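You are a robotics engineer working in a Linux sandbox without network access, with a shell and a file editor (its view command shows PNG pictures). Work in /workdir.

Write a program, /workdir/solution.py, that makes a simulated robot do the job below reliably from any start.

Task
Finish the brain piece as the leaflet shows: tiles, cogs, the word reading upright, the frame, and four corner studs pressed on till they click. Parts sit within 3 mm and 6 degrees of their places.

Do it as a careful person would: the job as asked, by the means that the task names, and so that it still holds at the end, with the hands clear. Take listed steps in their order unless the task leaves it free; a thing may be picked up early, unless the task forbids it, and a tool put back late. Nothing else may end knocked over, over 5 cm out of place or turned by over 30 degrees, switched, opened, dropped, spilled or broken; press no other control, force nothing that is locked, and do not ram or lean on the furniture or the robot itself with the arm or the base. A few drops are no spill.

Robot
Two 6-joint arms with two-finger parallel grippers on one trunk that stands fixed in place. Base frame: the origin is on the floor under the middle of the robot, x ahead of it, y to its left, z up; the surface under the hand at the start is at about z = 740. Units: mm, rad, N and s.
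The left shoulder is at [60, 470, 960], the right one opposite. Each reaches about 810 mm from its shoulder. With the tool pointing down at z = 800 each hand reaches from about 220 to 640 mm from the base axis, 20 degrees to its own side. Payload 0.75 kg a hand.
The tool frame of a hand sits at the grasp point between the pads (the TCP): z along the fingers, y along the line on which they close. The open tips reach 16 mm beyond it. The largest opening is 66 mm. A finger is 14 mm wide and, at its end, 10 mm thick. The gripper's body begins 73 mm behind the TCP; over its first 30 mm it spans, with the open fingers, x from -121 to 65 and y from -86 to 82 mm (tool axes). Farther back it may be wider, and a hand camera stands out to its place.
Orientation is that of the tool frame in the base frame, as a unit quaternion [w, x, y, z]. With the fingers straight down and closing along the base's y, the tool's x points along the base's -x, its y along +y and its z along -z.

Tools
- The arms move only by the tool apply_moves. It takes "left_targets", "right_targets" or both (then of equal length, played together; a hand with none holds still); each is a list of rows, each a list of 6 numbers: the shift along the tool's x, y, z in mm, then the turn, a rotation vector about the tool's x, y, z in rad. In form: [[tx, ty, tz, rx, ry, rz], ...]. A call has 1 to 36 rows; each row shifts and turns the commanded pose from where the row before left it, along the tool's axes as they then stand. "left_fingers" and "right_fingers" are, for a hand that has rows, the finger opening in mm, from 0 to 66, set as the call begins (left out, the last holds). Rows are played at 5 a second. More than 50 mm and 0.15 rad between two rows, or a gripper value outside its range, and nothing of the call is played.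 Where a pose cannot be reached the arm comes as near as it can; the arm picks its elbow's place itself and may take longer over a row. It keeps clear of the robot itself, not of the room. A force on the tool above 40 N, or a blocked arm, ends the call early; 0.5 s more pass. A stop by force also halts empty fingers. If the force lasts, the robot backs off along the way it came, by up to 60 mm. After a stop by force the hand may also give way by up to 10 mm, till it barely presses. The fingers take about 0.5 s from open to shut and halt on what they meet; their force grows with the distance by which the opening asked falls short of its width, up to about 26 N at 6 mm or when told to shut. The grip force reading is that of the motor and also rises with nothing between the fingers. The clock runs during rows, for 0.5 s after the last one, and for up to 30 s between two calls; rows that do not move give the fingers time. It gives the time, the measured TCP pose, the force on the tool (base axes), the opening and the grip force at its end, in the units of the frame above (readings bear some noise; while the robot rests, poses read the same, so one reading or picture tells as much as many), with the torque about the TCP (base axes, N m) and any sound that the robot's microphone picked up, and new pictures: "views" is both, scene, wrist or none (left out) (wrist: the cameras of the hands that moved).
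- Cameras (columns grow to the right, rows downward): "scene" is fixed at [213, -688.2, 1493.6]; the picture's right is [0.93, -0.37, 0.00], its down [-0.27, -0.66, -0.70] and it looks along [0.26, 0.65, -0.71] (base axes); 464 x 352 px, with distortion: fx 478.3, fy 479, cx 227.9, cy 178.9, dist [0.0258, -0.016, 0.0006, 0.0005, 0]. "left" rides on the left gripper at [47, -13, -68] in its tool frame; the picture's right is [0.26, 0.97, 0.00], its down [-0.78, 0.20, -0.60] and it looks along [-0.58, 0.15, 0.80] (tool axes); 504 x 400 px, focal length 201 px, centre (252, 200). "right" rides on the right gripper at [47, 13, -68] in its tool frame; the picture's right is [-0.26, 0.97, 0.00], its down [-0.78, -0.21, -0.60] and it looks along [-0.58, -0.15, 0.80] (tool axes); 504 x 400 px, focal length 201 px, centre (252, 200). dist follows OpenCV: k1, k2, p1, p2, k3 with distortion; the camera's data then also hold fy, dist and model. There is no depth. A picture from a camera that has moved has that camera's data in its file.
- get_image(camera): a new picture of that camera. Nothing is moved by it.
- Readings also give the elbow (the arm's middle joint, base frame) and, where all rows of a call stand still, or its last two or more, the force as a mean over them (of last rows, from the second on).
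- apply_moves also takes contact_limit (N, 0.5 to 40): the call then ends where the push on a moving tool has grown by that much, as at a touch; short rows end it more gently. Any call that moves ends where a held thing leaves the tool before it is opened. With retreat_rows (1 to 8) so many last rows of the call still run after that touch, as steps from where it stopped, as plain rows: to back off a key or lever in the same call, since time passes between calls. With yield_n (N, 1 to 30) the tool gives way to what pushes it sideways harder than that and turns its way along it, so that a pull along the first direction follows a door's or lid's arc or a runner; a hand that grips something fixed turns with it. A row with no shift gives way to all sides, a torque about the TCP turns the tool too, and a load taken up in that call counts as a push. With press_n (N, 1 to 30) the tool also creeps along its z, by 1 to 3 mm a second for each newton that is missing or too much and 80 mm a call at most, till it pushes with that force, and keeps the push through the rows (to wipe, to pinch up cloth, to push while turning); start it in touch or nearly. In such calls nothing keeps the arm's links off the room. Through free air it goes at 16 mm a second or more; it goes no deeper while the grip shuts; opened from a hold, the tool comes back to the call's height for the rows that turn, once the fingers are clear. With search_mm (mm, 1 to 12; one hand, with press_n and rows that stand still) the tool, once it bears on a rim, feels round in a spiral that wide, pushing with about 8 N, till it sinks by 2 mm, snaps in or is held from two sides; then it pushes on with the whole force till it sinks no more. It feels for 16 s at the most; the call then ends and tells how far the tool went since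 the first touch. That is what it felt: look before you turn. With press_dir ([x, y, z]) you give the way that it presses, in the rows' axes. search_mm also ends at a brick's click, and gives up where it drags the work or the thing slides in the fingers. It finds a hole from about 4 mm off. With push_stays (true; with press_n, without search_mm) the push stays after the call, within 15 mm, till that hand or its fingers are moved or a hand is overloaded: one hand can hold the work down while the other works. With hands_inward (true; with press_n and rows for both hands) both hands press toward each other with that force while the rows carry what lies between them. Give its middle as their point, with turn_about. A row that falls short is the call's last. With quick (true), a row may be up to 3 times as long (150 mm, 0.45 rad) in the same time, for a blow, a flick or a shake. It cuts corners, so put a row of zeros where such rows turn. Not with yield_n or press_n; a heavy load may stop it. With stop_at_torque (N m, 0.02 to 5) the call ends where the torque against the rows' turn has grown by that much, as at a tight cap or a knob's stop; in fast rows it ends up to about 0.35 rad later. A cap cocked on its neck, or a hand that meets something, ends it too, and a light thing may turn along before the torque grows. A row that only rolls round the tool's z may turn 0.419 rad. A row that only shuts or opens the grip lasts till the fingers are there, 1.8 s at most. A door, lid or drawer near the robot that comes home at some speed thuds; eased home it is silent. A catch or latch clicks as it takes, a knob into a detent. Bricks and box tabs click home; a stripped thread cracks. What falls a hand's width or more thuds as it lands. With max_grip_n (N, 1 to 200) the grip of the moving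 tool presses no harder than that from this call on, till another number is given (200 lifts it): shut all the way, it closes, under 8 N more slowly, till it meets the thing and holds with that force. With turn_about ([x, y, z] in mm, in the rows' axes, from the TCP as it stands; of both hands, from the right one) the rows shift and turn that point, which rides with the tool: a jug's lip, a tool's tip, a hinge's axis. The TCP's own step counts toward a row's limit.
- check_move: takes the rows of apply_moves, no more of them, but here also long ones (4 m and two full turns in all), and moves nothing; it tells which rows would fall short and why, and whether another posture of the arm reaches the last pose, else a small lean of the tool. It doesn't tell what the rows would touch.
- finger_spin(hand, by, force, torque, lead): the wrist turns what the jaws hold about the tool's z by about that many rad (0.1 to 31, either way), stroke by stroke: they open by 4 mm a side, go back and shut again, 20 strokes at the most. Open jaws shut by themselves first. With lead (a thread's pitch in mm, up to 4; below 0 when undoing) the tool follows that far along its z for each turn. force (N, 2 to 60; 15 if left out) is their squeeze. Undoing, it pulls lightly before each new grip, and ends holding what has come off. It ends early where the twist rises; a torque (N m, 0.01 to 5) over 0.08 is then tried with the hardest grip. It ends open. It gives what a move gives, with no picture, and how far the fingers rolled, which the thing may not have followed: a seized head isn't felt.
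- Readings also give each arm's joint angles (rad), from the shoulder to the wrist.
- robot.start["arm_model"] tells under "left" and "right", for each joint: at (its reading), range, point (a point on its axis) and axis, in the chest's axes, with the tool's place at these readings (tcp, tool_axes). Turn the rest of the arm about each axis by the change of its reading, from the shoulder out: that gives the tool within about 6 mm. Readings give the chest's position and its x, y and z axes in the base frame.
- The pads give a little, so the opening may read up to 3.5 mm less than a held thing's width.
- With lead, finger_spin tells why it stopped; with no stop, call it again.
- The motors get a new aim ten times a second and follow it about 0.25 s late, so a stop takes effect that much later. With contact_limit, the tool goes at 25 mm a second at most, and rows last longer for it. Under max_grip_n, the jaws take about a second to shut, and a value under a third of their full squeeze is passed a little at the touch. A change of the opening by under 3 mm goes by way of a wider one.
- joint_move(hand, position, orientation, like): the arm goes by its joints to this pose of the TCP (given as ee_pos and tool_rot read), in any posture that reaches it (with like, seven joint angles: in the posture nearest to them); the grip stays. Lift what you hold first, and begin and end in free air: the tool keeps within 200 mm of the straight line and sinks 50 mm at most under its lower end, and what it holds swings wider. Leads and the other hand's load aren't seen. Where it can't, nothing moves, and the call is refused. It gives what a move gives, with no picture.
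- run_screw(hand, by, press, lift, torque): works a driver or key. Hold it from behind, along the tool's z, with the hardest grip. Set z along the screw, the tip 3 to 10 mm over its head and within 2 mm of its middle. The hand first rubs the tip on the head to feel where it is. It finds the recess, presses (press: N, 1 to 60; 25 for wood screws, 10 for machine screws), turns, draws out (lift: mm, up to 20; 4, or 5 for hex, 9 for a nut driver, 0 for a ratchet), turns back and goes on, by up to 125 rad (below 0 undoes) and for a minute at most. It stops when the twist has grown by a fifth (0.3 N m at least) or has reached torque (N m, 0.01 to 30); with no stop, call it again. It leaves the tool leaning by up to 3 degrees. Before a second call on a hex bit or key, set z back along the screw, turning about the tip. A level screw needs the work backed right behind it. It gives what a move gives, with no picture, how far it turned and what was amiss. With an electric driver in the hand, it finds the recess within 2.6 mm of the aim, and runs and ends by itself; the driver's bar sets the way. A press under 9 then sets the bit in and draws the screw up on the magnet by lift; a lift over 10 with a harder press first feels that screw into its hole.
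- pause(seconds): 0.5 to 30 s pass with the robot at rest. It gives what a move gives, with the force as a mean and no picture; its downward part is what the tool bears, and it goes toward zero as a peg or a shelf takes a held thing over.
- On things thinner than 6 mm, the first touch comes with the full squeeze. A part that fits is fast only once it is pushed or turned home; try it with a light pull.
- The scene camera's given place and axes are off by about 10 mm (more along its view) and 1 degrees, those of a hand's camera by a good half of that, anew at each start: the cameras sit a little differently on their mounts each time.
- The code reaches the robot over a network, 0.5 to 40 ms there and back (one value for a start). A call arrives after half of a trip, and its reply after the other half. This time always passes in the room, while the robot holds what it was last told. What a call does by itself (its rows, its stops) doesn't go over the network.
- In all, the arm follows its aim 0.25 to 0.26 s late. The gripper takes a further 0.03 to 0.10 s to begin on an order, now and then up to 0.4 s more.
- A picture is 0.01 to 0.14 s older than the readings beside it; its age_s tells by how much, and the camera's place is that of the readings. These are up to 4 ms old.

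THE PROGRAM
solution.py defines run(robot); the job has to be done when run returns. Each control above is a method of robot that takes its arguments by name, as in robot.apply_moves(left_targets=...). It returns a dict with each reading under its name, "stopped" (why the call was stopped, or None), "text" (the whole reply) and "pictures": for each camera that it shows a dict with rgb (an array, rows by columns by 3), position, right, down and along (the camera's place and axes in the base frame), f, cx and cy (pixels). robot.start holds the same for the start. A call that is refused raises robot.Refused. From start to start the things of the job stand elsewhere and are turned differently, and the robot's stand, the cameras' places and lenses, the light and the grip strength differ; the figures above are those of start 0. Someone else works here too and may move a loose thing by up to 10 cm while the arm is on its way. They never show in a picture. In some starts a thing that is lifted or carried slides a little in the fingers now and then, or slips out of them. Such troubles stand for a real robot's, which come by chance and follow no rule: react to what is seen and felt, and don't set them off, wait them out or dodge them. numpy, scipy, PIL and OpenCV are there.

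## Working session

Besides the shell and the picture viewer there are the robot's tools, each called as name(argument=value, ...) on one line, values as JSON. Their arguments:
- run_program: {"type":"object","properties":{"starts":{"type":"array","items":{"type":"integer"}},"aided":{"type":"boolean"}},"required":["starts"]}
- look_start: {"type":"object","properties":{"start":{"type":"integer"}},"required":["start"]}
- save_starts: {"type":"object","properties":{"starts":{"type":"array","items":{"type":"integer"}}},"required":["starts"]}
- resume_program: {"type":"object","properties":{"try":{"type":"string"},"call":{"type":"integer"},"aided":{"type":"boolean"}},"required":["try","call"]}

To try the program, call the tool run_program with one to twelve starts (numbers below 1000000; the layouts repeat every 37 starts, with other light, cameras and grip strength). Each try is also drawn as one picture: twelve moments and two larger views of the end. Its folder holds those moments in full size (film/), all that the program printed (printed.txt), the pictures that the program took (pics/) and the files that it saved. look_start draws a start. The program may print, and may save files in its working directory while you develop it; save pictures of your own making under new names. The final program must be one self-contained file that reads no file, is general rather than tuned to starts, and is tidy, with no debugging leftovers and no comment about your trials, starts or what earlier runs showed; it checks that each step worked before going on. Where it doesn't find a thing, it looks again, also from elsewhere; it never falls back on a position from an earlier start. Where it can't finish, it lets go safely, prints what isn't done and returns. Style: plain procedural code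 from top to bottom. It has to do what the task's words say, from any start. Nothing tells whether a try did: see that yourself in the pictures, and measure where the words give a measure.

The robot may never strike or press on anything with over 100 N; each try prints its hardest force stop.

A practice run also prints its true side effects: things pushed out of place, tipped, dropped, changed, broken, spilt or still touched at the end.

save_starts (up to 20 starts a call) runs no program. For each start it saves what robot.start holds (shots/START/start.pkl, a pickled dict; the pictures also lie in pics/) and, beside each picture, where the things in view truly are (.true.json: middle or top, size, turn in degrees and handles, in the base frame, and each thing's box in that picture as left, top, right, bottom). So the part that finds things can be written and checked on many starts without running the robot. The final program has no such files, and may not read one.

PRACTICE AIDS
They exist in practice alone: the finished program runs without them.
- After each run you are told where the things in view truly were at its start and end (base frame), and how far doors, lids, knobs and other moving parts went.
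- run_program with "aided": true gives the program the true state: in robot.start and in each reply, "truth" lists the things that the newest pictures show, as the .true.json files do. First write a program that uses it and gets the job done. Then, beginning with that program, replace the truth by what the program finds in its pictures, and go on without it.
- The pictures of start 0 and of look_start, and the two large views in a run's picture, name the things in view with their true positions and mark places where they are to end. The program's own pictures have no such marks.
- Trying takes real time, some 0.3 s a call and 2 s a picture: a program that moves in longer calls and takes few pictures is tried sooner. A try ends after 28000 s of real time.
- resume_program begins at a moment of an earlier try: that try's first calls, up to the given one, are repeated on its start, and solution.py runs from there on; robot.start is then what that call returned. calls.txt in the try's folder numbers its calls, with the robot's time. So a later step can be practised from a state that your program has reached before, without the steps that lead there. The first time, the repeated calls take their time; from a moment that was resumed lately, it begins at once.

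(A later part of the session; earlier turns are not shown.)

```bash
cd /workdir; cat src/70_plan.py; cat src/35_parts.py
```

```text
# ---------------------------------------------------------------- planning

PLANNED_REACH = 596.0
LOWEST_JOINTS, HIGHEST_JOINTS = (-180, -180, -180, -75, 15, -165), (180, 68.3, 65, 75, 118, 165)
LEANS = np.arange(-30, 51, 5) * DEG
# Cuts through a finger: z, x from and to, and y from and to beyond the tip.
FINGER_CUTS = [(16.5, -2, 9, 0, 4), (10, -4, 10.5, 0, 7), (2, -6.5, 11.5, 1, 10), (-8, -10, 13.5, 2, 13),
               (-21, -14, 16, 3, 18), (-35, -19, 20, 4, 45), (-55, -26, 24, 6, 55)]
BODY_POINTS = ([(x, y, -73) for x in (-35, 35) for y in (-86, -43, 0, 43, 86)]
               + [(x, y, z) for y in (-28, 0, 28) for x, z in ((68, -73), (47, -64), (-80, -73), (-121, -73), (-121, -135))]
               + [(x, y, -200) for x in (-45, 45) for y in (-45, 45)])
TIP = np.array([3.5, 0, 16.2])
# How far ahead the robot keeps the TCP and the gripper's body, to be clear of its own trunk.
LEAST_AHEAD, BODY_AHEAD = 228.0, 178.0


def obstacles(job, skip=None):
    """All that the hand keeps off. Cogs on their axles get a wider berth, since a touch would turn them."""
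    loose = [(thing["pose"], thing["kind"]) for thing in job["loose"] if thing is not skip]
    berths = [(thing["pose"], shape([], [thing["kind"]["corners"] * [1.15, 1.15, 1]]))
              for thing in job["placed"] if "cog" in thing["kind"]["name"]]
    return [job["board"], job["leaflet"]] + built(job) + loose + berths


def varied(job, costs):
    """Costs with some chance in them once a step has gone wrong, so that the next try differs."""
    return costs + min(job["setbacks"], 4) * 0.6 * job["chance"].random(costs.shape)


def height_maps(job, skip=None):
    """The height of everything on a millimetre grid: with a slight margin, with a wide one, and its lows."""
    x, y = map_grid(1.0)
    top = np.full((x.size, y.size), TABLE_Z, np.float32)
    for frame, model in obstacles(job, skip):
        corners = carry(frame, model["corners"])[:, :2] - MAP_LOW
        rows, columns = (slice(max(int(low), 0), max(int(high) + 2, 0)) for low, high in zip(corners.min(0), corners.max(0)))
        for planes in model["solids"]:
            nx, ny, nz, offset = moved_solid(frame, planes).T[..., None, None]
            nz = np.where(abs(nz) < 1e-6, 1e-6, nz)
            z = -(nx * x[rows] + ny * y[:, columns] + offset) / nz
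            upper, lower = np.where(nz > 0, z, np.inf).min(0), np.where(nz < 0, z, -np.inf).max(0)
            top[rows, columns] = np.maximum(top[rows, columns], np.where(upper > lower, upper, 0))
    near, wide = (cv2.getStructuringElement(cv2.MORPH_ELLIPSE, (size, size)) for size in (5, 17))
    return {"near": cv2.dilate(top, near), "wide": cv2.dilate(top, wide),
            "low": cv2.erode(np.where(table_depth(job, x, y) > 0, top, np.float32(0)), wide)}


def look_up(heights, points):
    cells = np.clip(np.round(points[..., :2] - MAP_LOW).astype(int), 0, np.array(heights.shape) - 1)
    return heights[cells[..., 0], cells[..., 1]]


def hand_points(widths, gap):
    """Points on the hand, for each width of a grip that opens by the gap on each side."""
    fingers = np.array([(x, side * y, z, side) for z, x0, x1, y0, y1 in FINGER_CUTS for side in (-1, 1)
                        for x in (x0, (x0 + x1) / 2, x1) for y in (y0, (y0 + y1 + gap) / 2, y1 + gap)])
    points = np.vstack([fingers, np.c_[BODY_POINTS, np.zeros(len(BODY_POINTS))]])
    return points[:, :3] + np.multiply.outer(np.asarray(widths) / 2, np.outer(points[:, 3], [0, 1, 0]))


def carry_all(frames, points):
    return points @ frames[..., :3, :3].swapaxes(-1, -2) + frames[..., None, :3, 3]


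def within_limits(hand, tools, reach):
    """Which tool poses the arm can take."""
    joints, body = backward(hand, tools) / DEG, carry_all(tools, np.array(BODY_POINTS))
    clear = (body[..., 0] + 0.2 * np.maximum(body[..., 2] - 860, 0)).min(-1) > BODY_AHEAD
    return ((wrist_reach(hand, tools) < reach) & clear & (tools[..., 0, 3] > LEAST_AHEAD)
            & np.all((joints > LOWEST_JOINTS) & (joints < HIGHEST_JOINTS), axis=-1))


def tool_costs(world, hand, tools, widths, gap):
    """How awkward each tool pose is; endless where the arm can't take it or the hand would touch something."""
    costs = np.full(tools.shape[:-2], np.inf)
    able = within_limits(hand, tools, PLANNED_REACH)
    tools = tools[able]
    points = carry_all(tools, hand_points(np.broadcast_to(widths, able.shape)[able], gap))
    touching, crowded = (points[..., 2] - look_up(world[name], points) < 0.3 for name in ("near", "wide"))
    joints = backward(hand, tools)
    cost = (((1 + tools[:, 2, 2]) * 12) + (tools[:, 2, 1] / 0.12) ** 2 + (joints[:, 5] / 2.5) ** 2 + (joints[:, 3] / 0.9) ** 2
            + (np.maximum(wrist_reach(hand, tools) - 560, 0) / 22) ** 2 + (np.maximum(joints[:, 1] / DEG - 62, 0) / 3) ** 2
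            + (np.maximum(joints[:, 4] / DEG - 102, 0) / 5) ** 2 + 0.25 * crowded.sum(1))
    costs[able] = np.where(touching.any(1), np.inf, cost)
    return costs


def resting_frame(thing):
    """The frame at a part's middle, within the part, whose axes are its own and whose z points up the most."""
    rot = max(Rotation.create_group("O").as_matrix(), key=lambda rot: (thing["pose"][:3, :3] @ rot)[2, 2] + 1e-3 * rot.trace())
    return pose(np.round(rot), UP * thing["kind"]["size"][2] / 2)


def grasp_table(kind, rest, rough=False):
    """The ways to hold a part that rests like this: tool poses in the part's frame, like ones along the first axis.

    Rough ways meet the part askew; they only serve to fetch it from where no square grip reaches.
    """
    upright, on_end, is_round = rest[2, 2] > 0.5, abs(rest[2, 2]) > 0.5, kind["round"]
    extent, rows = abs(rest[:3, :3]).T @ kind["size"], []
    turns = kind["turns"] if upright else 1
    count = turns * int(np.ceil(ROUND / turns)) if is_round and on_end else 4
    offsets = {200: np.arange(-20, 66, 16 if rough else 8), 60: (-14, 0, 14)}.get(kind["size"][0], (0,))
    skews = np.array([0] if count > 4 or not rough else [-30, -15, 0, 15, 30]) * DEG
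    rolls = np.array([-18, -9, 0, 9, 18] if rough else [0]) * DEG
    for heading in np.arange(count // turns) * 2 * np.pi / count:
        ahead, closing = rot_z(heading).T[:2]
        width = kind["size"][0] if count > 4 else abs(closing) @ extent
        if width > 61 or (is_round and abs(rest[2, :3] @ closing) > 0.5):
            continue
        for lean, offset, higher, skew, roll in product(LEANS, offsets if width < 50 else (0,), (0, 3), skews, rolls):
            if upright:
                contact = UP * (kind["grip"] + 5.5 * abs(np.sin(lean)) + higher - extent[2] / 2)
            else:
                contact = UP * (higher / 2 - 1) - rest[2, :3] * 2.5 * is_round
            rot = rot_z(heading + skew) @ rot_x(roll) @ tool_rot(0, lean)
            wide = width / np.cos(skew) + 24 * abs(np.tan(skew)) + 10 * abs(np.sin(roll))
            cost = (0.6 * higher + 3 * (width > 50) + (skew / 0.2) ** 2
                    + (((offset - 44) / 30) ** 2 if extent[0] > 100 else abs(offset) / 10))
            if wide < 62 and (BODY_POINTS @ rot[2]).min() - TIP @ rot[2] + contact[2] > extent[2] / 2 + 4:
                rows.append((rest @ pose(rot, contact - offset * ahead - rot @ TIP), wide, cost, lean, heading))
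    table = dict(zip(("tools", "width", "cost", "lean", "heading"), map(np.array, zip(*rows))))
    return dict(table, tools=np.array([level(0, 0, 0, turn * 2 * np.pi / turns) @ table["tools"] for turn in range(turns)]))


def grasp_costs(world, hand, frame, table, gap, wanted=True):
    """For each way to hold a part at this pose, its cost and which of the like ones is best."""
    costs = np.full(table["tools"].shape[:2], np.inf)
    wanted = np.broadcast_to(wanted, costs.shape[1])
    if wanted.any():
        costs[:, wanted] = tool_costs(world, hand, frame @ table["tools"][:, wanted], table["width"][wanted], gap)
    return costs.min(0), costs.argmin(0)


def free_spots(world, kind):
    """Level poses on bare, flat ground with room for a part and the fingers round it."""
    half = kind["size"][:2] / 2 + [4, 12] if kind["size"][0] > 100 else np.full(2, kind["size"][0] / 2 + 14)
    patch = np.array([(u, v, 0) for u, v in product(*(np.linspace(-reach, reach, int(reach / 6) + 2) for reach in half))])
    places = np.array(list(product(np.arange(230, 620, 12.0), np.arange(-408, 409, 24.0), [0])))
    found = []
    for yaw in np.arange(0, 360, 30) * DEG:
        spots = np.tile(level(0, 0, 0, yaw), (len(places), 1, 1))
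        spots[:, :3, 3] = places
        spots[:, 2, 3] = look_up(world["near"], carry_all(spots, patch)).max(1)
        lows = look_up(world["low"], carry_all(spots, patch * [*np.maximum(1 - 16 / half, 0), 0])).min(1)
        found.append(spots[(spots[:, 2, 3] < BOARD_Z + 0.5) & (spots[:, 2, 3] - lows < 0.5)])
    return np.vstack(found)


def plan_entry(hand, table, choice, like, put, final):
    return {"hand": hand, "grasp": table["tools"][like, choice], "width": table["width"][choice], "put": put,
            "final": final}


def plan_transfer(job, world, thing, goal, table, picks):
    """Straight to the goal if one hand can do that, else to a spot from which one can; None if there is no way."""
    kind = thing["kind"]
    ends = {hand: grasp_costs(world, hand, shift(0, 0, 1.5) @ goal, table, 2.5) for hand in HANDS}
    places = {hand: ends[hand][0] + table["cost"] for hand in HANDS}
    hand = min(HANDS, key=lambda hand: (picks[hand][0] + places[hand]).min())
    choice = np.argmin(picks[hand][0] + places[hand])
    if np.isfinite(picks[hand][0][choice] + places[hand][choice]) and not thing.get("askew"):
        put = goal @ table["tools"][ends[hand][1][choice], choice]
        return plan_entry(hand, table, choice, picks[hand][1][choice], put, True)
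    if not any(np.isfinite(picks[hand][0]).any() for hand in HANDS):
        return None
    spots = free_spots(world, kind)
    spots = spots[np.arctan2(spots[:, 1, 0], spots[:, 0, 0]) % (2 * np.pi) < 2 * np.pi / kind["turns"] - 0.01]
    giver, taker = (min(HANDS, key=lambda hand: costs[hand].min()) for costs in ({h: picks[h][0] for h in HANDS}, places))
    far = np.maximum(*(np.linalg.norm(spots[:, :2, 3] - shoulder(hand)[:2], axis=1) for hand in (giver, taker)))
    near = np.linalg.norm(spots[:, :2, 3] - thing["pose"][:2, 3], axis=1)
    best, found = (np.inf, None), 0
    for spot in spots[np.argsort(np.maximum(far, 480) + 0.1 * near)][:500]:
        onward = min((grasp_costs(world, hand, spot, table, 5, np.isfinite(places[hand]))[0] + places[hand]).min() for hand in HANDS)
        for hand in HANDS if np.isfinite(onward) else ():
            puts, likes = grasp_costs(world, hand, spot, table, 5, np.isfinite(picks[hand][0]))
            costs = onward + puts + picks[hand][0] + table["cost"]
            choice = np.argmin(costs)
            found += np.isfinite(costs[choice])
            if costs[choice] < best[0]:
                put = spot @ table["tools"][likes[choice], choice]
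                best = costs[choice], plan_entry(hand, table, choice, picks[hand][1][choice], put, False)
        if found > 25:
            break
    return best[1]


def tipping_turns(kind):
    """Turns that take a part past its balance. The hand rolls a bar; with other parts it leans on."""
    return np.array([-49, 49] if "bar" in kind["name"] else [-70, -60, 60, 70]) * DEG


def tipped_by(kind, rest, heading, turn):
    """The pose of a part that was taken from this heading, once the hand has made such a turn."""
    return pose((rot_x(turn) if "bar" in kind["name"] else rot_y(-turn)) @ rot_z(-heading)) @ inverse(rest)


def tipping_costs(kind, rest, table, turn):
    """For each way to hold a part, how awkward it is to tip it by this turn; endless unless that helps to right it."""
    ups = np.array([tipped_by(kind, rest, heading, turn)[2, :3] for heading in table["heading"]])
    righted = ups[:, 2] > 0.7 if rest[2, 2] > -0.5 else abs(ups[:, 2]) < 0.6
    helps = (righted & (abs(ups) @ kind["size"] < 45)) | (turn == 0)
    lean = table["lean"] + turn * ("bar" not in kind["name"])
    costs = table["cost"] + 12 * (1 - np.cos(lean)) + 3 * (abs(turn) < 65 * DEG)
    return np.where(helps & (lean > LEANS[0] - 0.01) & (lean < LEANS[-1] + 0.01), costs, np.inf)


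def onward_cost(world, kind, frame):
    """How awkward it will be to go on righting a part that is let go in this pose."""
    rest = resting_frame({"kind": kind, "pose": frame})
    if rest[2, 2] > 0.5:
        return 0.0
    settled = level(*(frame @ rest)[:2, 3], 0, yaw_of(frame @ rest)) @ inverse(rest)
    settled = raised(settled, carry(frame, kind["corners"])[:, 2].min() - carry(settled, kind["corners"])[:, 2].min())
    table = grasp_table(kind, rest)
    costs = np.min([tipping_costs(kind, rest, table, turn) for turn in tipping_turns(kind)], axis=0)
    return min((grasp_costs(world, hand, settled, table, 5, np.isfinite(costs))[0] + costs).min() for hand in HANDS)


def plan_set_down(job, world, thing, rest, table, picks, turns):
    """Brings a part to a handy spot, tipping it toward upright by one of the given turns on the way."""
    kind, options = thing["kind"], []
    spots = free_spots(world, kind)
    for hand, turn in product(HANDS, turns):
        away = np.linalg.norm(spots[:, :2, 3] - shoulder(hand)[:2], axis=1)
        awkward = ((away - 420) / 70) ** 2 + np.linalg.norm(spots[:, :2, 3] - thing["pose"][:2, 3], axis=1) / 200
        costs = picks[hand][0] + tipping_costs(kind, rest, table, turn)
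        for choice in [choice for choice in np.argsort(costs)[:6] if np.isfinite(costs[choice])]:
            tipped, width = tipped_by(kind, rest, table["heading"][choice], turn), table["width"][choice]
            tool, lowest = tipped @ table["tools"][0, choice], carry(tipped, kind["corners"])[:, 2].min()
            fall = max(lowest + 0.4 - carry(tool, hand_points(width, 5))[:, 2].min(), 0)
            tools = spots @ raised(tool, fall - lowest)
            order = np.argsort(awkward + 1e3 * ~within_limits(hand, tools, PLANNED_REACH))[:400]
            totals = costs[choice] + 2 * fall + awkward[order] + tool_costs(world, hand, tools[order], width, 5)
            options += [(total, hand, choice, tool) for total, tool in zip(varied(job, totals), tools[order]) if total < np.inf]
    best, tried = (np.inf, None), []
    for total, hand, choice, tool in sorted(options, key=lambda option: option[0]):
        frame = tool @ inverse(table["tools"][0, choice])
        if total >= best[0] or len(tried) >= 60:
            break
        if not any((abs(frame - other)[:3] < [0.3, 0.3, 0.3, 30]).all() for other in tried):
            tried.append(frame)
            total += min(onward_cost(world, kind, frame), 50)
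            if total < best[0]:
                best = total, plan_entry(hand, table, choice, picks[hand][1][choice], tool, False)
    return best[1]


def easiest_approach(job, world, place, table, rolls):
    """The place, rolled a little about its long axis where that brings it within easier reach."""
    places = [place @ pose(rot_x(roll), (0, 0, 12 * abs(roll))) for roll in rolls]
    costs = [min((grasp_costs(world, hand, shift(0, 0, 1.5) @ job["panel"] @ other, table, 2.5)[0] + table["cost"]).min()
                 for hand in HANDS) + (roll / 0.08) ** 2 for other, roll in zip(places, rolls)]
    return places[np.argmin(costs)]


def plan_move(job, thing, place):
    """The next pick and put that brings a part toward its place on the panel (without one: to a handy spot), or None."""
    world, rest = height_maps(job, thing), resting_frame(thing)
    for gap, rough in ((5, False), (2.5, False), (4, True)):
        table = grasp_table(thing["kind"], rest, rough)
        table["cost"] = varied(job, table["cost"])
        picks = {hand: grasp_costs(world, hand, thing["pose"], table, gap) for hand in HANDS}
        if rough or place is None:
            plan = None
        elif rest[2, 2] > 0.5:
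            if "bar" in thing["kind"]["name"] and gap == 5:
                place = easiest_approach(job, world, place, table, np.array([0, -3, 3, -5, 5]) * DEG)
            plan = plan_transfer(job, world, thing, job["panel"] @ place, table, picks)
        else:
            plan = plan_set_down(job, world, thing, rest, table, picks, tipping_turns(thing["kind"]))
        if not plan and gap < 5:
            plan = plan_set_down(job, world, thing, rest, table, picks, [0.0])
        if plan:
            return dict(plan, gap=gap, rough=rough, place=place)
    return None


# How the leaflet shows each cog turned: the angle of one of its teeth.
TOOTH_AT = {"small cog": 11 * DEG, "large cog": 7 * DEG}
# The steps in their order: the kind of part and its place on the panel.
STEPS = ([(name, level(*POCKETS[name], POCKET_Z, 0)) for name in ("red tile", "teal tile")]
         + [(name, level(*AXLES[name], COLLAR_Z, TOOTH_AT[name])) for name in ("small cog", "large cog")]
         + [("word", level(*SLOT, SLOT_Z, 0))]
         + [("teal bar", level(u, 0, 0, np.pi / 2)) for u in (-POST_AT, POST_AT)]
         + [("red bar", level(0, v, 0, 0)) for v in (-POST_AT, POST_AT)]
         + [("stud", level(*corner, 18, 0)) for corner in CORNERS])


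def block_shape(size, tint):
    corners = box_corners((-size[0] / 2, -size[1] / 2, 0), (size[0] / 2, size[1] / 2, size[2]))
    return shape(body_edges(corners, tint, 1.5), [corners])


def cog_shape(teeth, root, tip):
    tooth = np.array([[np.sqrt(root ** 2 - 2.2 ** 2), -2.2, 9], [tip, -1.25, 9], [tip, 1.25, 9],
                      [np.sqrt(root ** 2 - 2.2 ** 2), 2.2, 9]])
    rim = np.vstack([tooth @ rot_z(angle).T for angle in np.arange(teeth) * 2 * np.pi / teeth])
    samples = outline(rim, ANY) + outline(ring((0, 0), 3.45, 9, 14), DARK)
    return shape(samples, [turned((0, 0), [(tip, 0), (tip, 9)], 16)])


def bar_shape(tint, tab_low, tab_high):
    middle = box_corners((-76, -12, 0), (76, 12, 18))
    tabs = box_corners((-100, -12, tab_low), (100, 12, tab_high))
    samples = [sample for sample in body_edges(middle, tint, 4) if not tab_low <= sample[0][2] <= tab_high]
    samples += [sample for sample in body_edges(tabs, tint, 4) if abs(sample[0][0]) > 76 or sample[0][2] != 9]
    for end in (-POST_AT, POST_AT):
        samples += outline(ring((end, 0), 4.65, tab_high, 16), DARK)
    return shape(samples, [middle, tabs])


def stud_shape():
    dome = [(9.4 * np.cos(angle), 8.5 + 7 * np.sin(angle)) for angle in np.linspace(0, 1.45, 6)]
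    samples = body_edges(turned((0, 0), [(9.4, 0)] + dome, 24), GOLD, 1.5)
    samples = [sample[:5] + (False,) for sample in samples] + outline(ring((0, 0), 4.3, 0, 16)[::-1], DARK, 2, -UP)
    return shape(samples, [turned((0, 0), [(9.3, 0)] + dome[::2], 12)])


def mark(drawing, z, face):
    """What is drawn on a face (8 pixels a mm, light is 1) as points with their shades."""
    drawing = cv2.GaussianBlur(drawing, (0, 0), 4)[3::6, 3::6]
    rows, columns = np.indices(drawing.shape).reshape(2, -1) * 0.75
    return {"point": np.c_[columns - columns.mean(), rows.mean() - rows, np.full(rows.shape, z)],
            "shade": drawing.ravel(), "face": face}


def flower_mark(petals, radius):
    drawing = np.zeros((120, 120), np.float32)
    cv2.circle(drawing, (60, 60), 14, 0.6, -1)
    for x, y, _ in ring((60, 60), 4.7 * 8, 0, petals):
        cv2.circle(drawing, (round(x), round(y)), round(radius * 8), 1, -1)
    return mark(drawing, 17.0, UP)


def hole_mark():
    drawing = np.ones((96, 96), np.float32)
    cv2.circle(drawing, (48, 48), 34, 0, -1)
    return mark(drawing, 0.0, -UP)


def word_mark():
    drawing = np.ones((108, 432), np.float32)
    strokes = [(x, -4, x, 4, 2.3) for x in (-20, -12.2, -5.4, -0.4, 15.9)] + [
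        (-24.7, 4.7, 9, 4.7, 0.7), (10, 4.7, 23.5, 4.7, 0.5), (-23, -4.4, 6, -4.4, 0.5), (13.5, -4.4, 24.5, -4.4, 0.5),
        (-24.3, 4.5, -24.3, 2.6, 0.8), (-15.6, 4.5, -15.6, 2.6, 0.8), (-12, 0.3, -5, 0.3, 0.8), (4.5, -4, 4.5, 4, 0.8),
        (5.3, 4, 11, -3.6, 2.2), (11.4, -4, 11.4, 4, 0.8), (17, 0, 22.5, 4.6, 0.8), (18.7, 0.6, 22.8, -3.9, 2.1)]
    for x0, y0, x1, y1, thick in strokes:
        cv2.line(drawing, (round(216 + 8 * x0), round(54 - 8 * y0)), (round(216 + 8 * x1), round(54 - 8 * y1)), 0,
                 round(8 * thick))
    return mark(drawing, 15.0, UP)


def part_kinds():
    """Each kind's shape, size and tint, how many turns about z look alike, how low the fingertips
    may grip, how far it slides into its place, and its mark."""
    kinds = {
        "red tile": (block_shape((17, 17, 17), RED), (17, 17, 17), RED, 4, 9.0, PAPER_Z - POCKET_Z, flower_mark(4, 2.6)),
        "teal tile": (block_shape((17, 17, 17), TEAL), (17, 17, 17), TEAL, 4, 9.0, PAPER_Z - POCKET_Z, flower_mark(8, 1.4)),
        "small cog": (cog_shape(9, 12.6, 16.1), (32, 32, 9), LIGHT, 9, 1.8, 13.0, None),
        "large cog": (cog_shape(14, 20.6, 24.1), (48, 48, 9), GOLD, 14, 1.8, 13.0, None),
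        "word": (block_shape((60, 16, 15), ANY), (60, 16, 15), LIGHT, 1, 9.0, -SLOT_Z, word_mark()),
        "teal bar": (bar_shape(TEAL, 0, 9), (200, 24, 18), TEAL, 2, 7.0, POST_Z, None),
        "red bar": (bar_shape(RED, 9, 18), (200, 24, 18), RED, 2, 7.0, 18.0, None),
        "stud": (stud_shape(), (19, 19, 15.5), GOLD, ROUND, 4.5, POST_Z - 18, hole_mark())}
    return {name: dict(model, name=name, size=np.array(size, float), colour=colour, turns=turns, round=turns > 4,
                       grip=grip, entry=entry, mark=drawn)
            for name, (model, size, colour, turns, grip, entry, drawn) in kinds.items()}
```

```bash
cd /workdir; cat src/90_main.py; cat src/75_hand.py
```

```text
# ---------------------------------------------------------------- the job

MOST_ROUNDS = 28


def first_look(job):
    """Calibrates both arms and maps the table; False if the panel or the furniture isn't found."""
    views = {}
    for hand in HANDS:
        move(job, hand, [mirrored(hand, *REST)])
        reset_aim(job, hand)
    for hand in HANDS:
        views[hand] = survey(job, hand)
        job[hand]["lens"] = views[hand][0]
        if not measure_fingers(job, hand, views[hand]):
            return False
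        learn_arm(job, hand, [views[hand][i] for i in (2, 3, 1, 4, 5, 0)])
    for hand in HANDS:
        if "panel" in job:
            learn_arm(job, hand, panel_views(job, hand))
        note("KEYS", hand, len(job[hand]["keys"]))  #DBG
        if len(job[hand]["keys"]) < 3:
            return False
        balance_colours(job, hand, views[hand])
    keep("survey0.pkl", [{k: v for k, v in view.items() if k != "rgb"} for view in views["left"] + views["right"]])  #DBG
    found = find_furniture(job, views["left"] + views["right"])
    detect(job, views["left"] + views["right"])
    note("SURVEY", found, job["panel"][:2, 3], yaw_of(job["panel"]) / DEG, [(t["kind"]["name"], "%.2f" % t["score"], *t["pose"][:2, 3].astype(int).tolist()) for t in job["loose"]])  #DBG
    return found


def look_again(job):
    """Finds the panel and the loose parts anew."""
    for hand in HANDS:
        park(job, hand)
    job["surveys"] += 1
    views = survey(job, "left") + survey(job, "right")
    keep("survey%d.pkl" % job["surveys"], [{k: v for k, v in view.items() if k != "rgb"} for view in views])  #DBG
    for pair in (views[2:4], views[9:11], views[5:7], views[12:14]):
        if find_panel(job, pair) is not None:
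            break
    detect(job, views)
    note("SURVEY", job["panel"][:2, 3], yaw_of(job["panel"]) / DEG, [(t["kind"]["name"], "%.2f" % t["score"], *t["pose"][:2, 3].astype(int).tolist()) for t in job["loose"]])  #DBG


def take_from_list(job, name, goal):
    """The spotted part of this kind that lies nearest to the goal, or None."""
    alike = [thing for thing in job["loose"] if thing["kind"]["name"] == name]
    nearest = min(alike, key=lambda thing: np.linalg.norm(thing["pose"][:2, 3] - goal[:2, 3]), default=None)
    job["loose"] = [thing for thing in job["loose"] if thing is not nearest]
    return nearest


def make_room(job):
    """Moves aside those studs that would be hard to get at once the frame stands."""
    frame = [{"kind": job["kinds"][name], "pose": job["panel"] @ place} for name, place in STEPS if "bar" in name]
    for thing in [thing for thing in job["loose"] if thing["kind"]["name"] == "stud"]:
        later = plan_move(dict(job, placed=job["placed"] + frame), thing, STEPS[-1][1])
        near = np.abs(carry(inverse(job["panel"]), thing["pose"][:3, 3])).max() < 170
        if near and (not later or later["rough"]) and inspect(job, thing):
            plan = plan_move(job, thing, None)
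            note("  MAKE ROOM", bool(plan))  #DBG
            hold = plan and pick(job, thing, plan)
            if hold:
                thing.update(set_down(job, hold, plan["put"]))


def do_step(job, name, place):
    """Fetches a part of this kind and seats it in its place; False if that fails again and again."""
    thing = None
    job.update(setbacks=0, missed=[], clicked=False)
    for _ in range(MOST_ROUNDS):
        thing = thing or take_from_list(job, name, job["panel"] @ place)
        if not thing:
            look_again(job)
            continue
        spotted = dict(thing)
        plan = (thing.pop("measured", False) or inspect(job, thing)) and plan_move(job, thing, place)
        if plan: note("  plan", plan["hand"], "final", plan["final"], "gap", plan["gap"], "rough", plan["rough"], "tip %.0f" % (tilt_of(plan["place"]) / DEG), "lean %.0f %.0f" % (180 - tilt_of(thing["pose"] @ plan["grasp"]) / DEG, 180 - tilt_of(plan["put"]) / DEG), "reach %.0f %.0f" % (wrist_reach(plan["hand"], thing["pose"] @ plan["grasp"]), wrist_reach(plan["hand"], plan["put"])), plan["put"][:3, 3])  #DBG
        if plan is None: note("  NO PLAN"); keep("noplan%d.pkl" % CALLS[0], ({k: v for k, v in job.items() if k not in ("robot", "reply")}, thing, place))  #DBG
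        hold, seated = plan and pick(job, thing, plan), False
        if not plan:
            job["missed"].append(spotted)
            thing, job["loose"] = None, []
        elif hold and not plan["final"]:
            thing = set_down(job, hold, plan["put"])
            continue
        elif hold and insert(job, hold, plan["place"], plan["put"] @ hold["pose"]):
            thing = {"kind": hold["kind"], "pose": held_pose(job, hold)}
            if "bar" in name or "cog" in name:
                bear(job, hold["hand"], np.zeros(6))
            let_go(job, hold["hand"], plan["width"] + (14 if name == "stud" else 5))
            seated = check_seat(job, thing, place)
        elif hold:
            thing = put_aside(job, hold)
            if hold["panel"] is None:
                thing, job["loose"] = None, []
        if job["clicked"] if name == "stud" else seated:
            job["placed"].append({"kind": job["kinds"][name], "pose": job["panel"] @ place})
            return True
        job["setbacks"] += 1
        note("  SETBACK", job["setbacks"])  #DBG
    return False


def run(robot):
    robot = Logged(robot)  #DBG
    job = start_job(robot)
    ready = False
    while not ready and job["surveys"] < 4:
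        ready = first_look(job)
        job["surveys"] += not ready
    if ready:
        for name, place in STEPS:
            note("STEP", len(job["placed"]), name); checkpoint(job, len(job["placed"]))  #DBG
            if not do_step(job, name, place):
                break
            if name == "word":
                make_room(job)
        for hand in HANDS:
            park(job, hand)
        for hand in HANDS:
            move(job, hand, [read_pose(robot.start, hand)])
    for name, _ in STEPS[len(job["placed"]):]:
        print("Not done:", name)
    note("END", len(job["placed"]), *(np.round(job[hand]["band"] * 1e3).tolist() for hand in HANDS), [job[hand]["drag"] for hand in HANDS])  #DBG
# ---------------------------------------------------------------- getting about

CARRY_Z = 803.0


def raised(frame, height):
    return shift(0, 0, height) @ frame


def straightened(tool, part):
    """A tool pose with part of its lean taken out."""
    return pose(cv2.Rodrigues(part * np.cross(UP, tool[:3, 2]))[0] @ tool[:3, :3], tool[:3, 3])


def travel(job, hand, tool, load=(), drop=0, **options):
    """Moves to a pose by the shortest of a few routes that is clear; the load lists points that ride along."""
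    park(job, HANDS[1 - HANDS.index(hand)])
    job[hand]["parked"] = False
    if job[hand]["astray"]:
        reset_aim(job, hand)
    points = np.vstack([hand_points(66.0, 0), *load])
    heights, start, routes = height_maps(job)["wide"], tool_now(job, hand), []
    for part, higher, back in product((0, 0.5), (0, 40, 90), (0, 60, 120, 200)):
        stops = [raised(end, max(CARRY_Z + higher - carry(end, points)[:, 2].min(), least))
                 for end, least in ((straightened(start, part), 0), (tool, drop))]
        stops[1:1] = [shift(-back, 0, 0) @ stop for stop in stops if back]
        steps = np.array([step for ends in zip(stops, stops[1:]) for step in glide(hand, *ends, 15)])
        swept = carry_all(steps, points)
        brushing = np.maximum(look_up(heights, swept) + 6 - swept[..., 2], 0).max(1).sum()
        beyond = (~within_limits(hand, np.vstack([stops[:1], steps]), MOST_REACH)).sum()
        routes.append((5 * brushing + 100 * beyond + 120 * part + higher + back, stops))
        if routes[-1][0] < 20:
            break
    stops = min(routes, key=lambda route: route[0])[1]
    note("  travel", hand, "%.0f" % min(route[0] for route in routes), tool[:3, 3])  #DBG
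    return move(job, hand, [stop for stop in stops if min(abs(stop - end).max() for end in (start, tool)) > 3] + [tool],
                **options)


def park(job, hand):
    if not job[hand]["parked"]:
        travel(job, hand, mirrored(hand, *REST))
        reset_aim(job, hand)
    job[hand]["parked"] = True


def viewpoints(job, thing):
    """A hand and two poses side by side from which its camera sees a part well."""
    kind, middle, best = thing["kind"], middle_of(thing), (np.inf,)
    world, length = height_maps(job, thing), kind["size"][0]
    marks = middle + np.outer(np.array([-0.5, -0.44, -0.36, 0, 0.36, 0.44, 0.5]) * length, thing["pose"][:3, 0])
    for hand, far in product(HANDS, (75, 120)):
        rots = [tool_rot(azimuth(hand, middle) + turn * DEG, lean * DEG)
                for turn in range(-75, 76, 15) for lean in range(-10, 46, 5)]
        tools = np.array([[pose(rot, middle - rot @ (22, aside, far + 0.45 * length)) for rot in rots] for aside in (-45, 45)])
        local = (marks - tools[..., None, :3, 3]) @ tools[..., :3, :3]
        unseen = hidden(MOUNT[hand][:3, 3], local.reshape(-1, 3), finger_solids(66.0), 3).reshape(local.shape[:-1])
        unseen |= ~in_picture(job[hand]["lens"], carry(inverse(MOUNT[hand]), local), 15)
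        rays = middle + unit(carry_all(tools, MOUNT[hand][None, :3, 3]) - middle) * np.arange(15, 90, 5)[:, None]
        covered = (look_up(world["near"], rays) > rays[..., 2]).any(-1)
        costs = (tool_costs(world, hand, tools, 66.0, 0) + 8 * unseen.mean(-1) + 6 * covered).sum(0)
        costs = varied(job, costs)
        cost = costs.min() + far / 20 + job[hand]["parked"] + np.linalg.norm(middle - shoulder(hand)) / 100
        if cost < best[0]:
            best = (cost, hand, list(tools[:, np.argmin(costs)]))
    return best[1:]


def look_at(job, thing):
    """Two close views of a thing, or none if no hand gets to see it."""
    found = viewpoints(job, thing)
    if not found:
        return []
    hand, (first, second) = found
    return [travel(job, hand, first, opening=66, look=True), move(job, hand, [second], look=True)]


def inspect(job, thing):
    """Measures a part closely where it was spotted; False if it isn't there."""
    views = look_at(job, thing)
    known = bool(views) and recognise(job, thing, views)
    note("  inspect", thing["kind"]["name"], known, "%.2f" % thing.get("match", 0), middle_of(thing), "tilt %.0f yaw %.0f" % (tilt_of(thing["pose"]) / DEG, yaw_of(thing["pose"]) / DEG), thing.get("askew"))  #DBG
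    for view in views: snap(job, "inspect", view, [(thing["pose"], thing["kind"])])  #DBG
    return known


# ---------------------------------------------------------------- picking up

def still_there(job, thing, view):
    """Corrects a part's pose by a view from just above it; False if the view doesn't show it there.

    A stud's outline is faint, and setbacks make this less choosy.
    """
    kind, sights = thing["kind"], [sight_of(job, view, built(job))]
    fit = fit_shape(kind, thing["pose"], sights, thing["pose"],
                    held_to([1.5, 1.5, 0.8, 0.35 * DEG, 0.35 * DEG, 1.5 * DEG]), (7, 5, 4, 3, 2, 2))
    slack = 0.21 if kind["name"] == "stud" else 0.07 * job["setbacks"]
    misprinted = fit["pose"][2, 2] > 0.7 and print_match(kind, fit["pose"], sights) < 0.4 - slack
    there = fit["match"] > max(0.56 - slack, 0.35) and not misprinted
    note("  hover %.2f n %d l %.2f" % (fit["match"], fit["count"], print_match(kind, fit["pose"], sights)), fit["pose"][:3, 3] - thing["pose"][:3, 3], untwist(inverse(thing["pose"]) @ fit["pose"])[3:] / DEG)  #DBG
    snap(job, "hover", view, [(fit["pose"], thing["kind"])], built(job))  #DBG
    if there:
        thing["pose"] = fit["pose"]
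    return there


def holding(job, hand):
    return job[hand]["width"] > 8


def held_pose(job, hold):
    return tool_now(job, hold["hand"]) @ hold["pose"]


def tooth_turns(kind):
    """The turns from which to begin a fit; a cog may have turned by a part of a tooth."""
    return [level(0, 0, 0, part * 2 * np.pi / kind["turns"]) for part in ((0, -1 / 3, 1 / 3) if "cog" in kind["name"] else (0,))]


def measure_held(job, hold, view):
    """Fits the pose of the held part in the tool frame, where it may have slid; False if it isn't seen there."""
    kind, before = hold["kind"], hold["pose"]
    _, camera, blocks, margin = sight_of(job, view, built(job), 0.7)
    sights = [(view, inverse(view_tool(job, view)) @ camera, blocks, margin)]
    to_tool = frame_shift_matrix(shift(*-TIP) @ before)
    stiffness = to_tool.T @ held_to([1.0, 0.4, 0.6, 0.6 * DEG, 1.0 * DEG, 0.6 * DEG]) @ to_tool
    if kind["round"]:
        stiffness[5, :] /= 6
        stiffness[:, 5] /= 6
    fits = [fit_shape(kind, before @ turn, sights, before @ turn, stiffness, (6, 4, 3, 2, 2)) for turn in tooth_turns(kind)]
    fit = max(fits, key=lambda fit: fit["match"] + 0.03 * (fit is fits[0]))
    if len(fits) > 1: note("  teeth", np.array([fit["match"] for fit in fits]))  #DBG
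    swings = np.arange(-4, 5) * min(2.5 / kind["size"][0], 4 * DEG)
    frames = [pose(rot_y(swing), TIP) @ shift(*-TIP) @ before for swing in swings]
    shifts = np.array(list(product(np.arange(-8, 8.1), [0], np.arange(-6, 8.1))))
    if fit["match"] < max(hold.get("match", 0) - 0.15, 0.45):
        slid = locate(kind, frames, shifts, sights, stiffness * 0.3)
        note("  slid? %.2f -> %.2f" % (fit["match"], slid["match"]))  #DBG
        fit = slid if worth(kind, slid, sights) > worth(kind, fit, sights) + 0.12 else fit
    fit = by_print(kind, fit, (shift(*step) @ frame for step in shifts for frame in frames[2:7:2]), sights, stiffness * 0.3)
    note("  held %.2f n %d w %.1f l %.2f" % (fit["match"], fit["count"], view["width"], print_match(kind, fit["pose"], sights)), untwist(fit["pose"] @ inverse(before))[3:] / DEG, fit["pose"][:3, 3] - before[:3, 3])  #DBG
    snap(job, "held", view, [(view_tool(job, view) @ fit["pose"], kind)], built(job))  #DBG
    seen = worth(kind, fit, sights) > 0.35
    if seen:
        hold.update(pose=fit["pose"], match=fit["match"])
    return seen


def let_go(job, hand, opening):
    """Opens the fingers and draws them up along their pads."""
    send(job, hand, [], opening=opening)
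    tool = tool_now(job, hand)
    move(job, hand, [shift(*35 * unit(UP - tool[2, 1] * tool[:3, 1])) @ tool], stride=12)


def pick(job, thing, plan):
    """Takes a part; returns how it is held, or None with the hand empty and clear of it."""
    hand, grasp, kind = plan["hand"], plan["grasp"], thing["kind"]
    up = (thing["pose"] @ resting_frame(thing))[:3, 2]
    above, opening = shift(*20 * up), min(plan["width"] + 2 * plan["gap"], 66)
    view = travel(job, hand, raised(above @ thing["pose"] @ grasp, 30), opening=66, look=True)
    if not still_there(job, thing, view):
        return None
    view = move(job, hand, [above @ thing["pose"] @ grasp], opening=opening, look=True)
    if not still_there(job, thing, view):
        return None
    tool = thing["pose"] @ grasp
    for _ in range(2):
        lower(job, hand, shift(*TIP), tool @ shift(*TIP), 4.5, 0, up[:2] / up[2])
        bear(job, hand, np.zeros(6))
        left = -remaining(job, hand, shift(*TIP), tool @ shift(*TIP))[0][2]
        if left < 2.2:
            break
    if left < 4:
        send(job, hand, [], opening=0)
    note("  closed w %.1f of %.1f" % (job[hand]["width"], plan["width"]), carry(inverse(tool_now(job, hand)) @ tool, TIP) - TIP, job["reply"][hand + "_grasp_force"])  #DBG
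    if left >= 4 or job["clicked"] or not holding(job, hand) or job[hand]["width"] > plan["width"] + 3:
        let_go(job, hand, opening)
        return None
    hold = {"hand": hand, "kind": kind, "pose": inverse(tool_now(job, hand)) @ thing["pose"], "origin": tool,
            "panel": job["panel"]}
    hold["pose"][1, 3] -= carry(hold["pose"] @ grasp, TIP)[1]
    measure_held(job, hold, move(job, hand, [raised(above @ tool, 15)], look=True))
    return hold


# ---------------------------------------------------------------- putting down

def load_of(hold):
    half = hold["kind"]["size"] / 2
    return carry(hold["pose"], list(product(np.linspace(-half[0], half[0], 9), (-half[1], half[1]), (0, 2 * half[2]))))


def fallen(job, hold):
    """The part that has slipped from the fingers, as it may lie below them."""
    frame = held_pose(job, hold)
    note("  FALLEN", frame[:3, 3])  #DBG
    return {"kind": hold["kind"], "pose": level(*frame[:2, 3], ground_at(job, *frame[:2, 3]), yaw_of(frame))}


def set_down(job, hold, tool):
    """Puts the held part on the ground; returns it as it should now lie."""
    hand, kind = hold["hand"], hold["kind"]
    view = holding(job, hand) and travel(job, hand, raised(tool, 20), load_of(hold), 20, look=True)
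    if not holding(job, hand):
        return fallen(job, hold)
    measure_held(job, hold, view)
    corners = np.vstack([carry(tool @ hold["pose"], kind["corners"]), carry(tool, hand_points(job[hand]["width"], 5))])
    lower(job, hand, np.eye(4), raised(tool, (ground_at(job, *corners[:, :2].T) - corners[:, 2]).max() - 1), 6, 1)
    thing = {"kind": kind, "pose": held_pose(job, hold), "laid": True}
    let_go(job, hand, min(job[hand]["width"] + 11, 66))
    return thing


def put_aside(job, hold):
    """Sets the held part down on the nearest handy spot."""
    hand, world = hold["hand"], height_maps(job)
    if not holding(job, hand):
        return fallen(job, hold)
    tools = free_spots(world, hold["kind"]) @ inverse(hold["pose"])
    costs = (tool_costs(world, hand, raised(tools, 2), job[hand]["width"], 5)
             + np.linalg.norm(tools[:, :3, 3] - tool_now(job, hand)[:3, 3], axis=1) / 100)
    return set_down(job, hold, tools[np.argmin(costs)] if np.isfinite(costs).any() else hold["origin"])


# ---------------------------------------------------------------- fitting parts into their places

# How far aside of the goal each round of feeling leads, and how widely the wrist swings in it.
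SEARCH = [(0.8, 0.012), (-0.8, 0.016), (1.8, 0.02), (-1.8, 0.022), (0.5, 0.026)]
SEATED = 2.5


def measure_panel(job, views, hold=None, fewest=12):
    """The panel's pose as these views show it, or None. The panel can slide, so the job's pose follows it."""
    others = built(job)[1:] + ([(held_pose(job, hold), hold["kind"])] if hold else [])
    sights, start = [sight_of(job, view, others) for view in views], job["panel"]
    to_tool = frame_shift_matrix(inverse(view_tool(job, views[-1])) @ start)
    stiffness = to_tool.T @ held_to([2.0, 2.0, 1.2] + [0.4 * DEG] * 3) @ to_tool
    fit = fit_shape(job["panel shape"], start, sights, start, stiffness, (7, 5, 4, 3, 2, 2))
    if fit["match"] < 0.7 and fit["count"] >= 12:
        frames = [start @ level(0, 0, 0, turn * DEG) for turn in np.arange(-9, 10, 1.5)]
        slid = locate(job["panel shape"], frames, shift_grid(24, 1.5), sights, stiffness)
        note("  panel slid? %.2f -> %.2f" % (fit["match"], slid["match"]))  #DBG
        fit = slid if slid["match"] > fit["match"] + 0.15 else fit
    at = carry(inverse(start), view_tool(job, views[-1])[:3, 3])  #DBG
    note("  panel %.2f n %d" % (fit["match"], fit["count"]), carry(fit["pose"], at) - carry(job["panel"], at), untwist(inverse(job["panel"]) @ fit["pose"])[3:] / DEG, fit["pose"][:2, 3])  #DBG
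    snap(job, "panel", views[-1], [(fit["pose"], job["panel shape"])], others)  #DBG
    if fit["match"] < 0.55 or fit["count"] < fewest:
        return None
    shift_panel(job, fit["pose"])
    return fit["pose"]


def find_panel(job, views, hold=None):
    """Measures the panel, and searches the views for it if it has been moved; None if they don't show it."""
    before, panel = job["panel"], measure_panel(job, views, hold)
    if panel is None:
        yaws = yaw_of(before) + np.arange(-45, 46, 3) * DEG
        score, frame = max((spot_panel(job, view, yaws) for view in views), key=lambda found: found[0])
        note("  spotted panel %.2f" % score, frame[:2, 3], yaw_of(frame) / DEG)  #DBG
        shift_panel(job, frame)
        panel = measure_panel(job, views, hold, 80) if score > 0.3 else None
        shift_panel(job, before if panel is None else panel)
    return panel


def nearest_turn(kind, goal, frame):
    """The goal, turned by the part's symmetry to lie nearest to a pose."""
    turn = yaw_of(inverse(goal) @ frame)
    return goal @ level(0, 0, 0, turn if kind["turns"] == ROUND else turn - wrap(turn, 2 * np.pi / kind["turns"]))


def lift_of(kind, frame, goal):
    """How far above its seat the highest part of a part's underside is."""
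    base = kind["corners"] * ([0.2, 0.2, 0] if kind["round"] else [1, 1, 0])
    return carry(inverse(goal) @ frame, base)[:, 2].max()


def in_reach(hand, tool):
    """Whether the arm can take a pose at all, with none of the margins that planning keeps."""
    joints = backward(hand, tool) / DEG
    return wrist_reach(hand, tool) < MOST_REACH + 4 and joints[1] < 72 and joints[4] < 123 and abs(joints[5]) < 173


def goal_of(job, hold, place):
    """Where the held part is to go, by the panel as its hand has last seen it."""
    return nearest_turn(hold["kind"], hold["panel"] @ place, held_pose(job, hold))


def peek(job, hold, tool):
    """Looks for the panel from beside and above a pose that doesn't show it, and comes back to that pose over it."""
    hand, over_panel, panel = hold["hand"], inverse(job["panel"]) @ tool, None
    others = [raised(tool @ shift(0, side * 40, 0), 15) for side in (-1, 1)]
    others += [raised(shift(*back * unit(wrist_of(hand, tool) * [1, 1, 0])) @ tool, 110) for back in (-50, 0)]
    for other in others:
        if panel is None and within_limits(hand, other[None], MOST_REACH)[0]:
            panel = find_panel(job, [move(job, hand, [other], look=True)], hold)
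            note("  PEEK", panel is not None)  #DBG
    if panel is None or not in_reach(hand, job["panel"] @ over_panel):
        return None
    travel(job, hand, job["panel"] @ over_panel, load_of(hold), 20)
    return panel


def hover(job, hold, place, toward):
    """Brings the held part over its place and measures the panel from there; False if that fails."""
    hand, kind = hold["hand"], hold["kind"]
    for _ in range(3):
        goal = nearest_turn(kind, job["panel"] @ place, toward)
        if not (holding(job, hand) and in_reach(hand, goal @ inverse(hold["pose"]))):
            note("  OUT OF REACH", holding(job, hand))  #DBG
            return False
        tool = raised(goal, kind["entry"] + 26) @ inverse(hold["pose"])
        view = travel(job, hand, tool, load_of(hold), 20, look=True)
        if not (holding(job, hand) and measure_held(job, hold, view)):
            return False
        hold["panel"] = measure_panel(job, [view], hold)
        if hold["panel"] is None:
            hold["panel"] = peek(job, hold, tool)
        if hold["panel"] is None:
            return False
        off = inverse(goal_of(job, hold, place)) @ held_pose(job, hold)
        if np.linalg.norm(off[:2, 3]) < 5 and tilt_of(off) < 1.3 * DEG and abs(yaw_of(off)) < 6 * DEG:
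            break
    return True


def look_closely(job, hold):
    """Measures the held part and the panel once more; either may have slid at the touch."""
    view = send(job, hold["hand"], [], look=True)
    measure_held(job, hold, view)
    others = built(job)[1:] + [(held_pose(job, hold), hold["kind"])]
    fit = track_panel(job, view, hold["panel"], 1.5, (7, 5, 4, 3, 2, 2), others)
    note("  close %.2f n %d" % (fit["match"], fit["count"]), carry(fit["pose"] @ inverse(hold["panel"]), held_pose(job, hold)[:3, 3]) - held_pose(job, hold)[:3, 3])  #DBG
    if fit["match"] > 0.7 and fit["count"] > 24:
        hold["panel"] = fit["pose"]
        shift_panel(job, fit["pose"])


def sink(job, hold, place, height, enough):
    """Lowers the held part to a height above its seat, feeling for the way till it is low enough.

    Returns how high it stays. It is steered to the goal down to its entry, and guided by its seat below that.
    """
    hand, kind = hold["hand"], hold["kind"]
    for search in SEARCH + [None]:
        frame, goal = held_pose(job, hold), goal_of(job, hold, place)
        target = height - min(lift_of(kind, frame, goal) - (inverse(goal) @ frame)[2, 3], 2)
        lower(job, hand, hold["pose"], raised(goal, target), 3.5, kind["entry"] - target)
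        look_closely(job, hold)
        frame, goal = held_pose(job, hold), goal_of(job, hold, place)
        left = lift_of(kind, frame, goal)
        note("  left %.1f tilt %.1f" % (left, tilt_of(inverse(goal) @ frame) / DEG), (inverse(goal) @ frame)[:3, 3])  #DBG
        if left < enough or not search or not holding(job, hand) or tilt_of(inverse(goal) @ frame) > 6 * DEG:
            return left
        feel(job, hand, hold["pose"], goal, *search)


def grip_higher(job, hold):
    """Takes a stud that stands on its post a little higher up, so that the fingertips keep off the frame."""
    hand, frame = hold["hand"], held_pose(job, hold)
    bear(job, hand, np.zeros(6))
    tool = raised(tool_now(job, hand), 3)
    send(job, hand, [], opening=30)
    move(job, hand, [raised(tool, 12)], stride=8)
    lower(job, hand, np.eye(4), tool, 3.5)
    bear(job, hand, np.zeros(6))
    send(job, hand, [], opening=0)
    hold["pose"] = inverse(tool_now(job, hand)) @ frame
    note("  regripped", tool_now(job, hand)[:3, 3] - tool[:3, 3], job[hand]["width"])  #DBG


def press_home(job, hold, forces):
    """Presses the held stud straight down, harder and harder till it clicks."""
    hand = hold["hand"]
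    for force in forces:
        if job["clicked"] or job["reply"]["stopped"]:
            break
        bear(job, hand, torques_for(job, hand, hold["pose"][:3, 3], force), (0.4, 0.7, 1, 1))
        note("  pressed", force, held_pose(job, hold)[:3, 3], "push %.1f" % push_of(job, hand), joint_torques(job, hand), torques_for(job, hand, hold["pose"][:3, 3], force))  #DBG


def insert(job, hold, place, toward):
    """Guides the held part into its place; True once it is in far enough to be let go."""
    hand, kind, entry = hold["hand"], hold["kind"], hold["kind"]["entry"]
    caught = max(entry - 2.4, 4.6)
    for attempt in range(3):
        if not hover(job, hold, place, toward):
            return False
        left = sink(job, hold, place, entry - 4.5, caught)
        if left < caught and entry > 10:
            left = sink(job, hold, place, 0, SEATED)
        if left < caught and kind["name"] == "stud":
            press_home(job, hold, (6, 10, 14))
            if not job["clicked"]:
                grip_higher(job, hold)
                press_home(job, hold, (6, 12, 19))
        if job["clicked"] or (left < caught and (left < SEATED + 1 or attempt or "bar" not in kind["name"])):
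            return True
        if not holding(job, hand):
            return False
        bear(job, hand, np.zeros(6))
        move(job, hand, [raised(tool_now(job, hand), entry + 15 - left)], stride=8)
    return False


def measure_seat(job, thing, goal, views):
    """Measures a part on the panel, in views that are placed by the panel itself; True if it is seated."""
    kind = thing["kind"]
    for view in views:
        fit = track_panel(job, view, job["panel"], 2, (5, 4, 3, 2, 2), built(job)[1:] + [(goal, kind)])
        if fit["match"] > 0.55:
            view["correction"] = job["panel"] @ inverse(fit["pose"])
    sights = [sight_of(job, view, built(job)) for view in views]
    snug, slack = held_to([0.7, 0.7, 0.4, 0.3 * DEG, 0.3 * DEG, 3 * DEG]), held_to([2, 2, 3, 4 * DEG, 4 * DEG, 6 * DEG])
    starts = [(goal, snug), (thing["pose"], slack)] + [(raised(goal, height), slack) for height in (0, 4, 8)]
    fits = [fit_shape(kind, start @ turn, sights, start @ turn, stiffness, (5, 4, 3, 2, 2))
            for (start, stiffness), turn in product(starts, tooth_turns(kind))]
    offs = [inverse(nearest_turn(kind, goal, fit["pose"])) @ fit["pose"] for fit in fits]
    seated = [lift_of(kind, off, np.eye(4)) < SEATED and np.linalg.norm(off[:2, 3]) < 2.5 for off in offs]
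    best = np.argmax([worth(kind, fit, sights) + 0.04 * good for fit, good in zip(fits, seated)])
    match = fits[best]["match"] * (print_match(kind, fits[best]["pose"], sights) > 0.45)
    thing.update(pose=fits[best]["pose"], measured=match > (0.45 if seated[best] else 0.65))
    note("  check %.2f n %d l %.2f" % (fits[best]["match"], fits[best]["count"], print_match(kind, fits[best]["pose"], sights)), seated[best], "lift %.1f" % lift_of(kind, offs[best], np.eye(4)), untwist(offs[best]) * [1, 1, 1, 57, 57, 57], np.array([fit["match"] for fit in fits]))  #DBG
    for view in views: snap(job, "check", view, [(thing["pose"], kind)], built(job))  #DBG
    askew = kind["round"] and abs(yaw_of(offs[best])) > 4 * DEG and job["setbacks"] < 4
    return seated[best] and match > 0.55 and not askew


def check_seat(job, thing, place):
    """Looks at a part that was let go in its place; True if it is seated."""
    views = look_at(job, thing)
    if views:
        find_panel(job, views)
    return measure_seat(job, thing, nearest_turn(thing["kind"], job["panel"] @ place, thing["pose"]), views)
```

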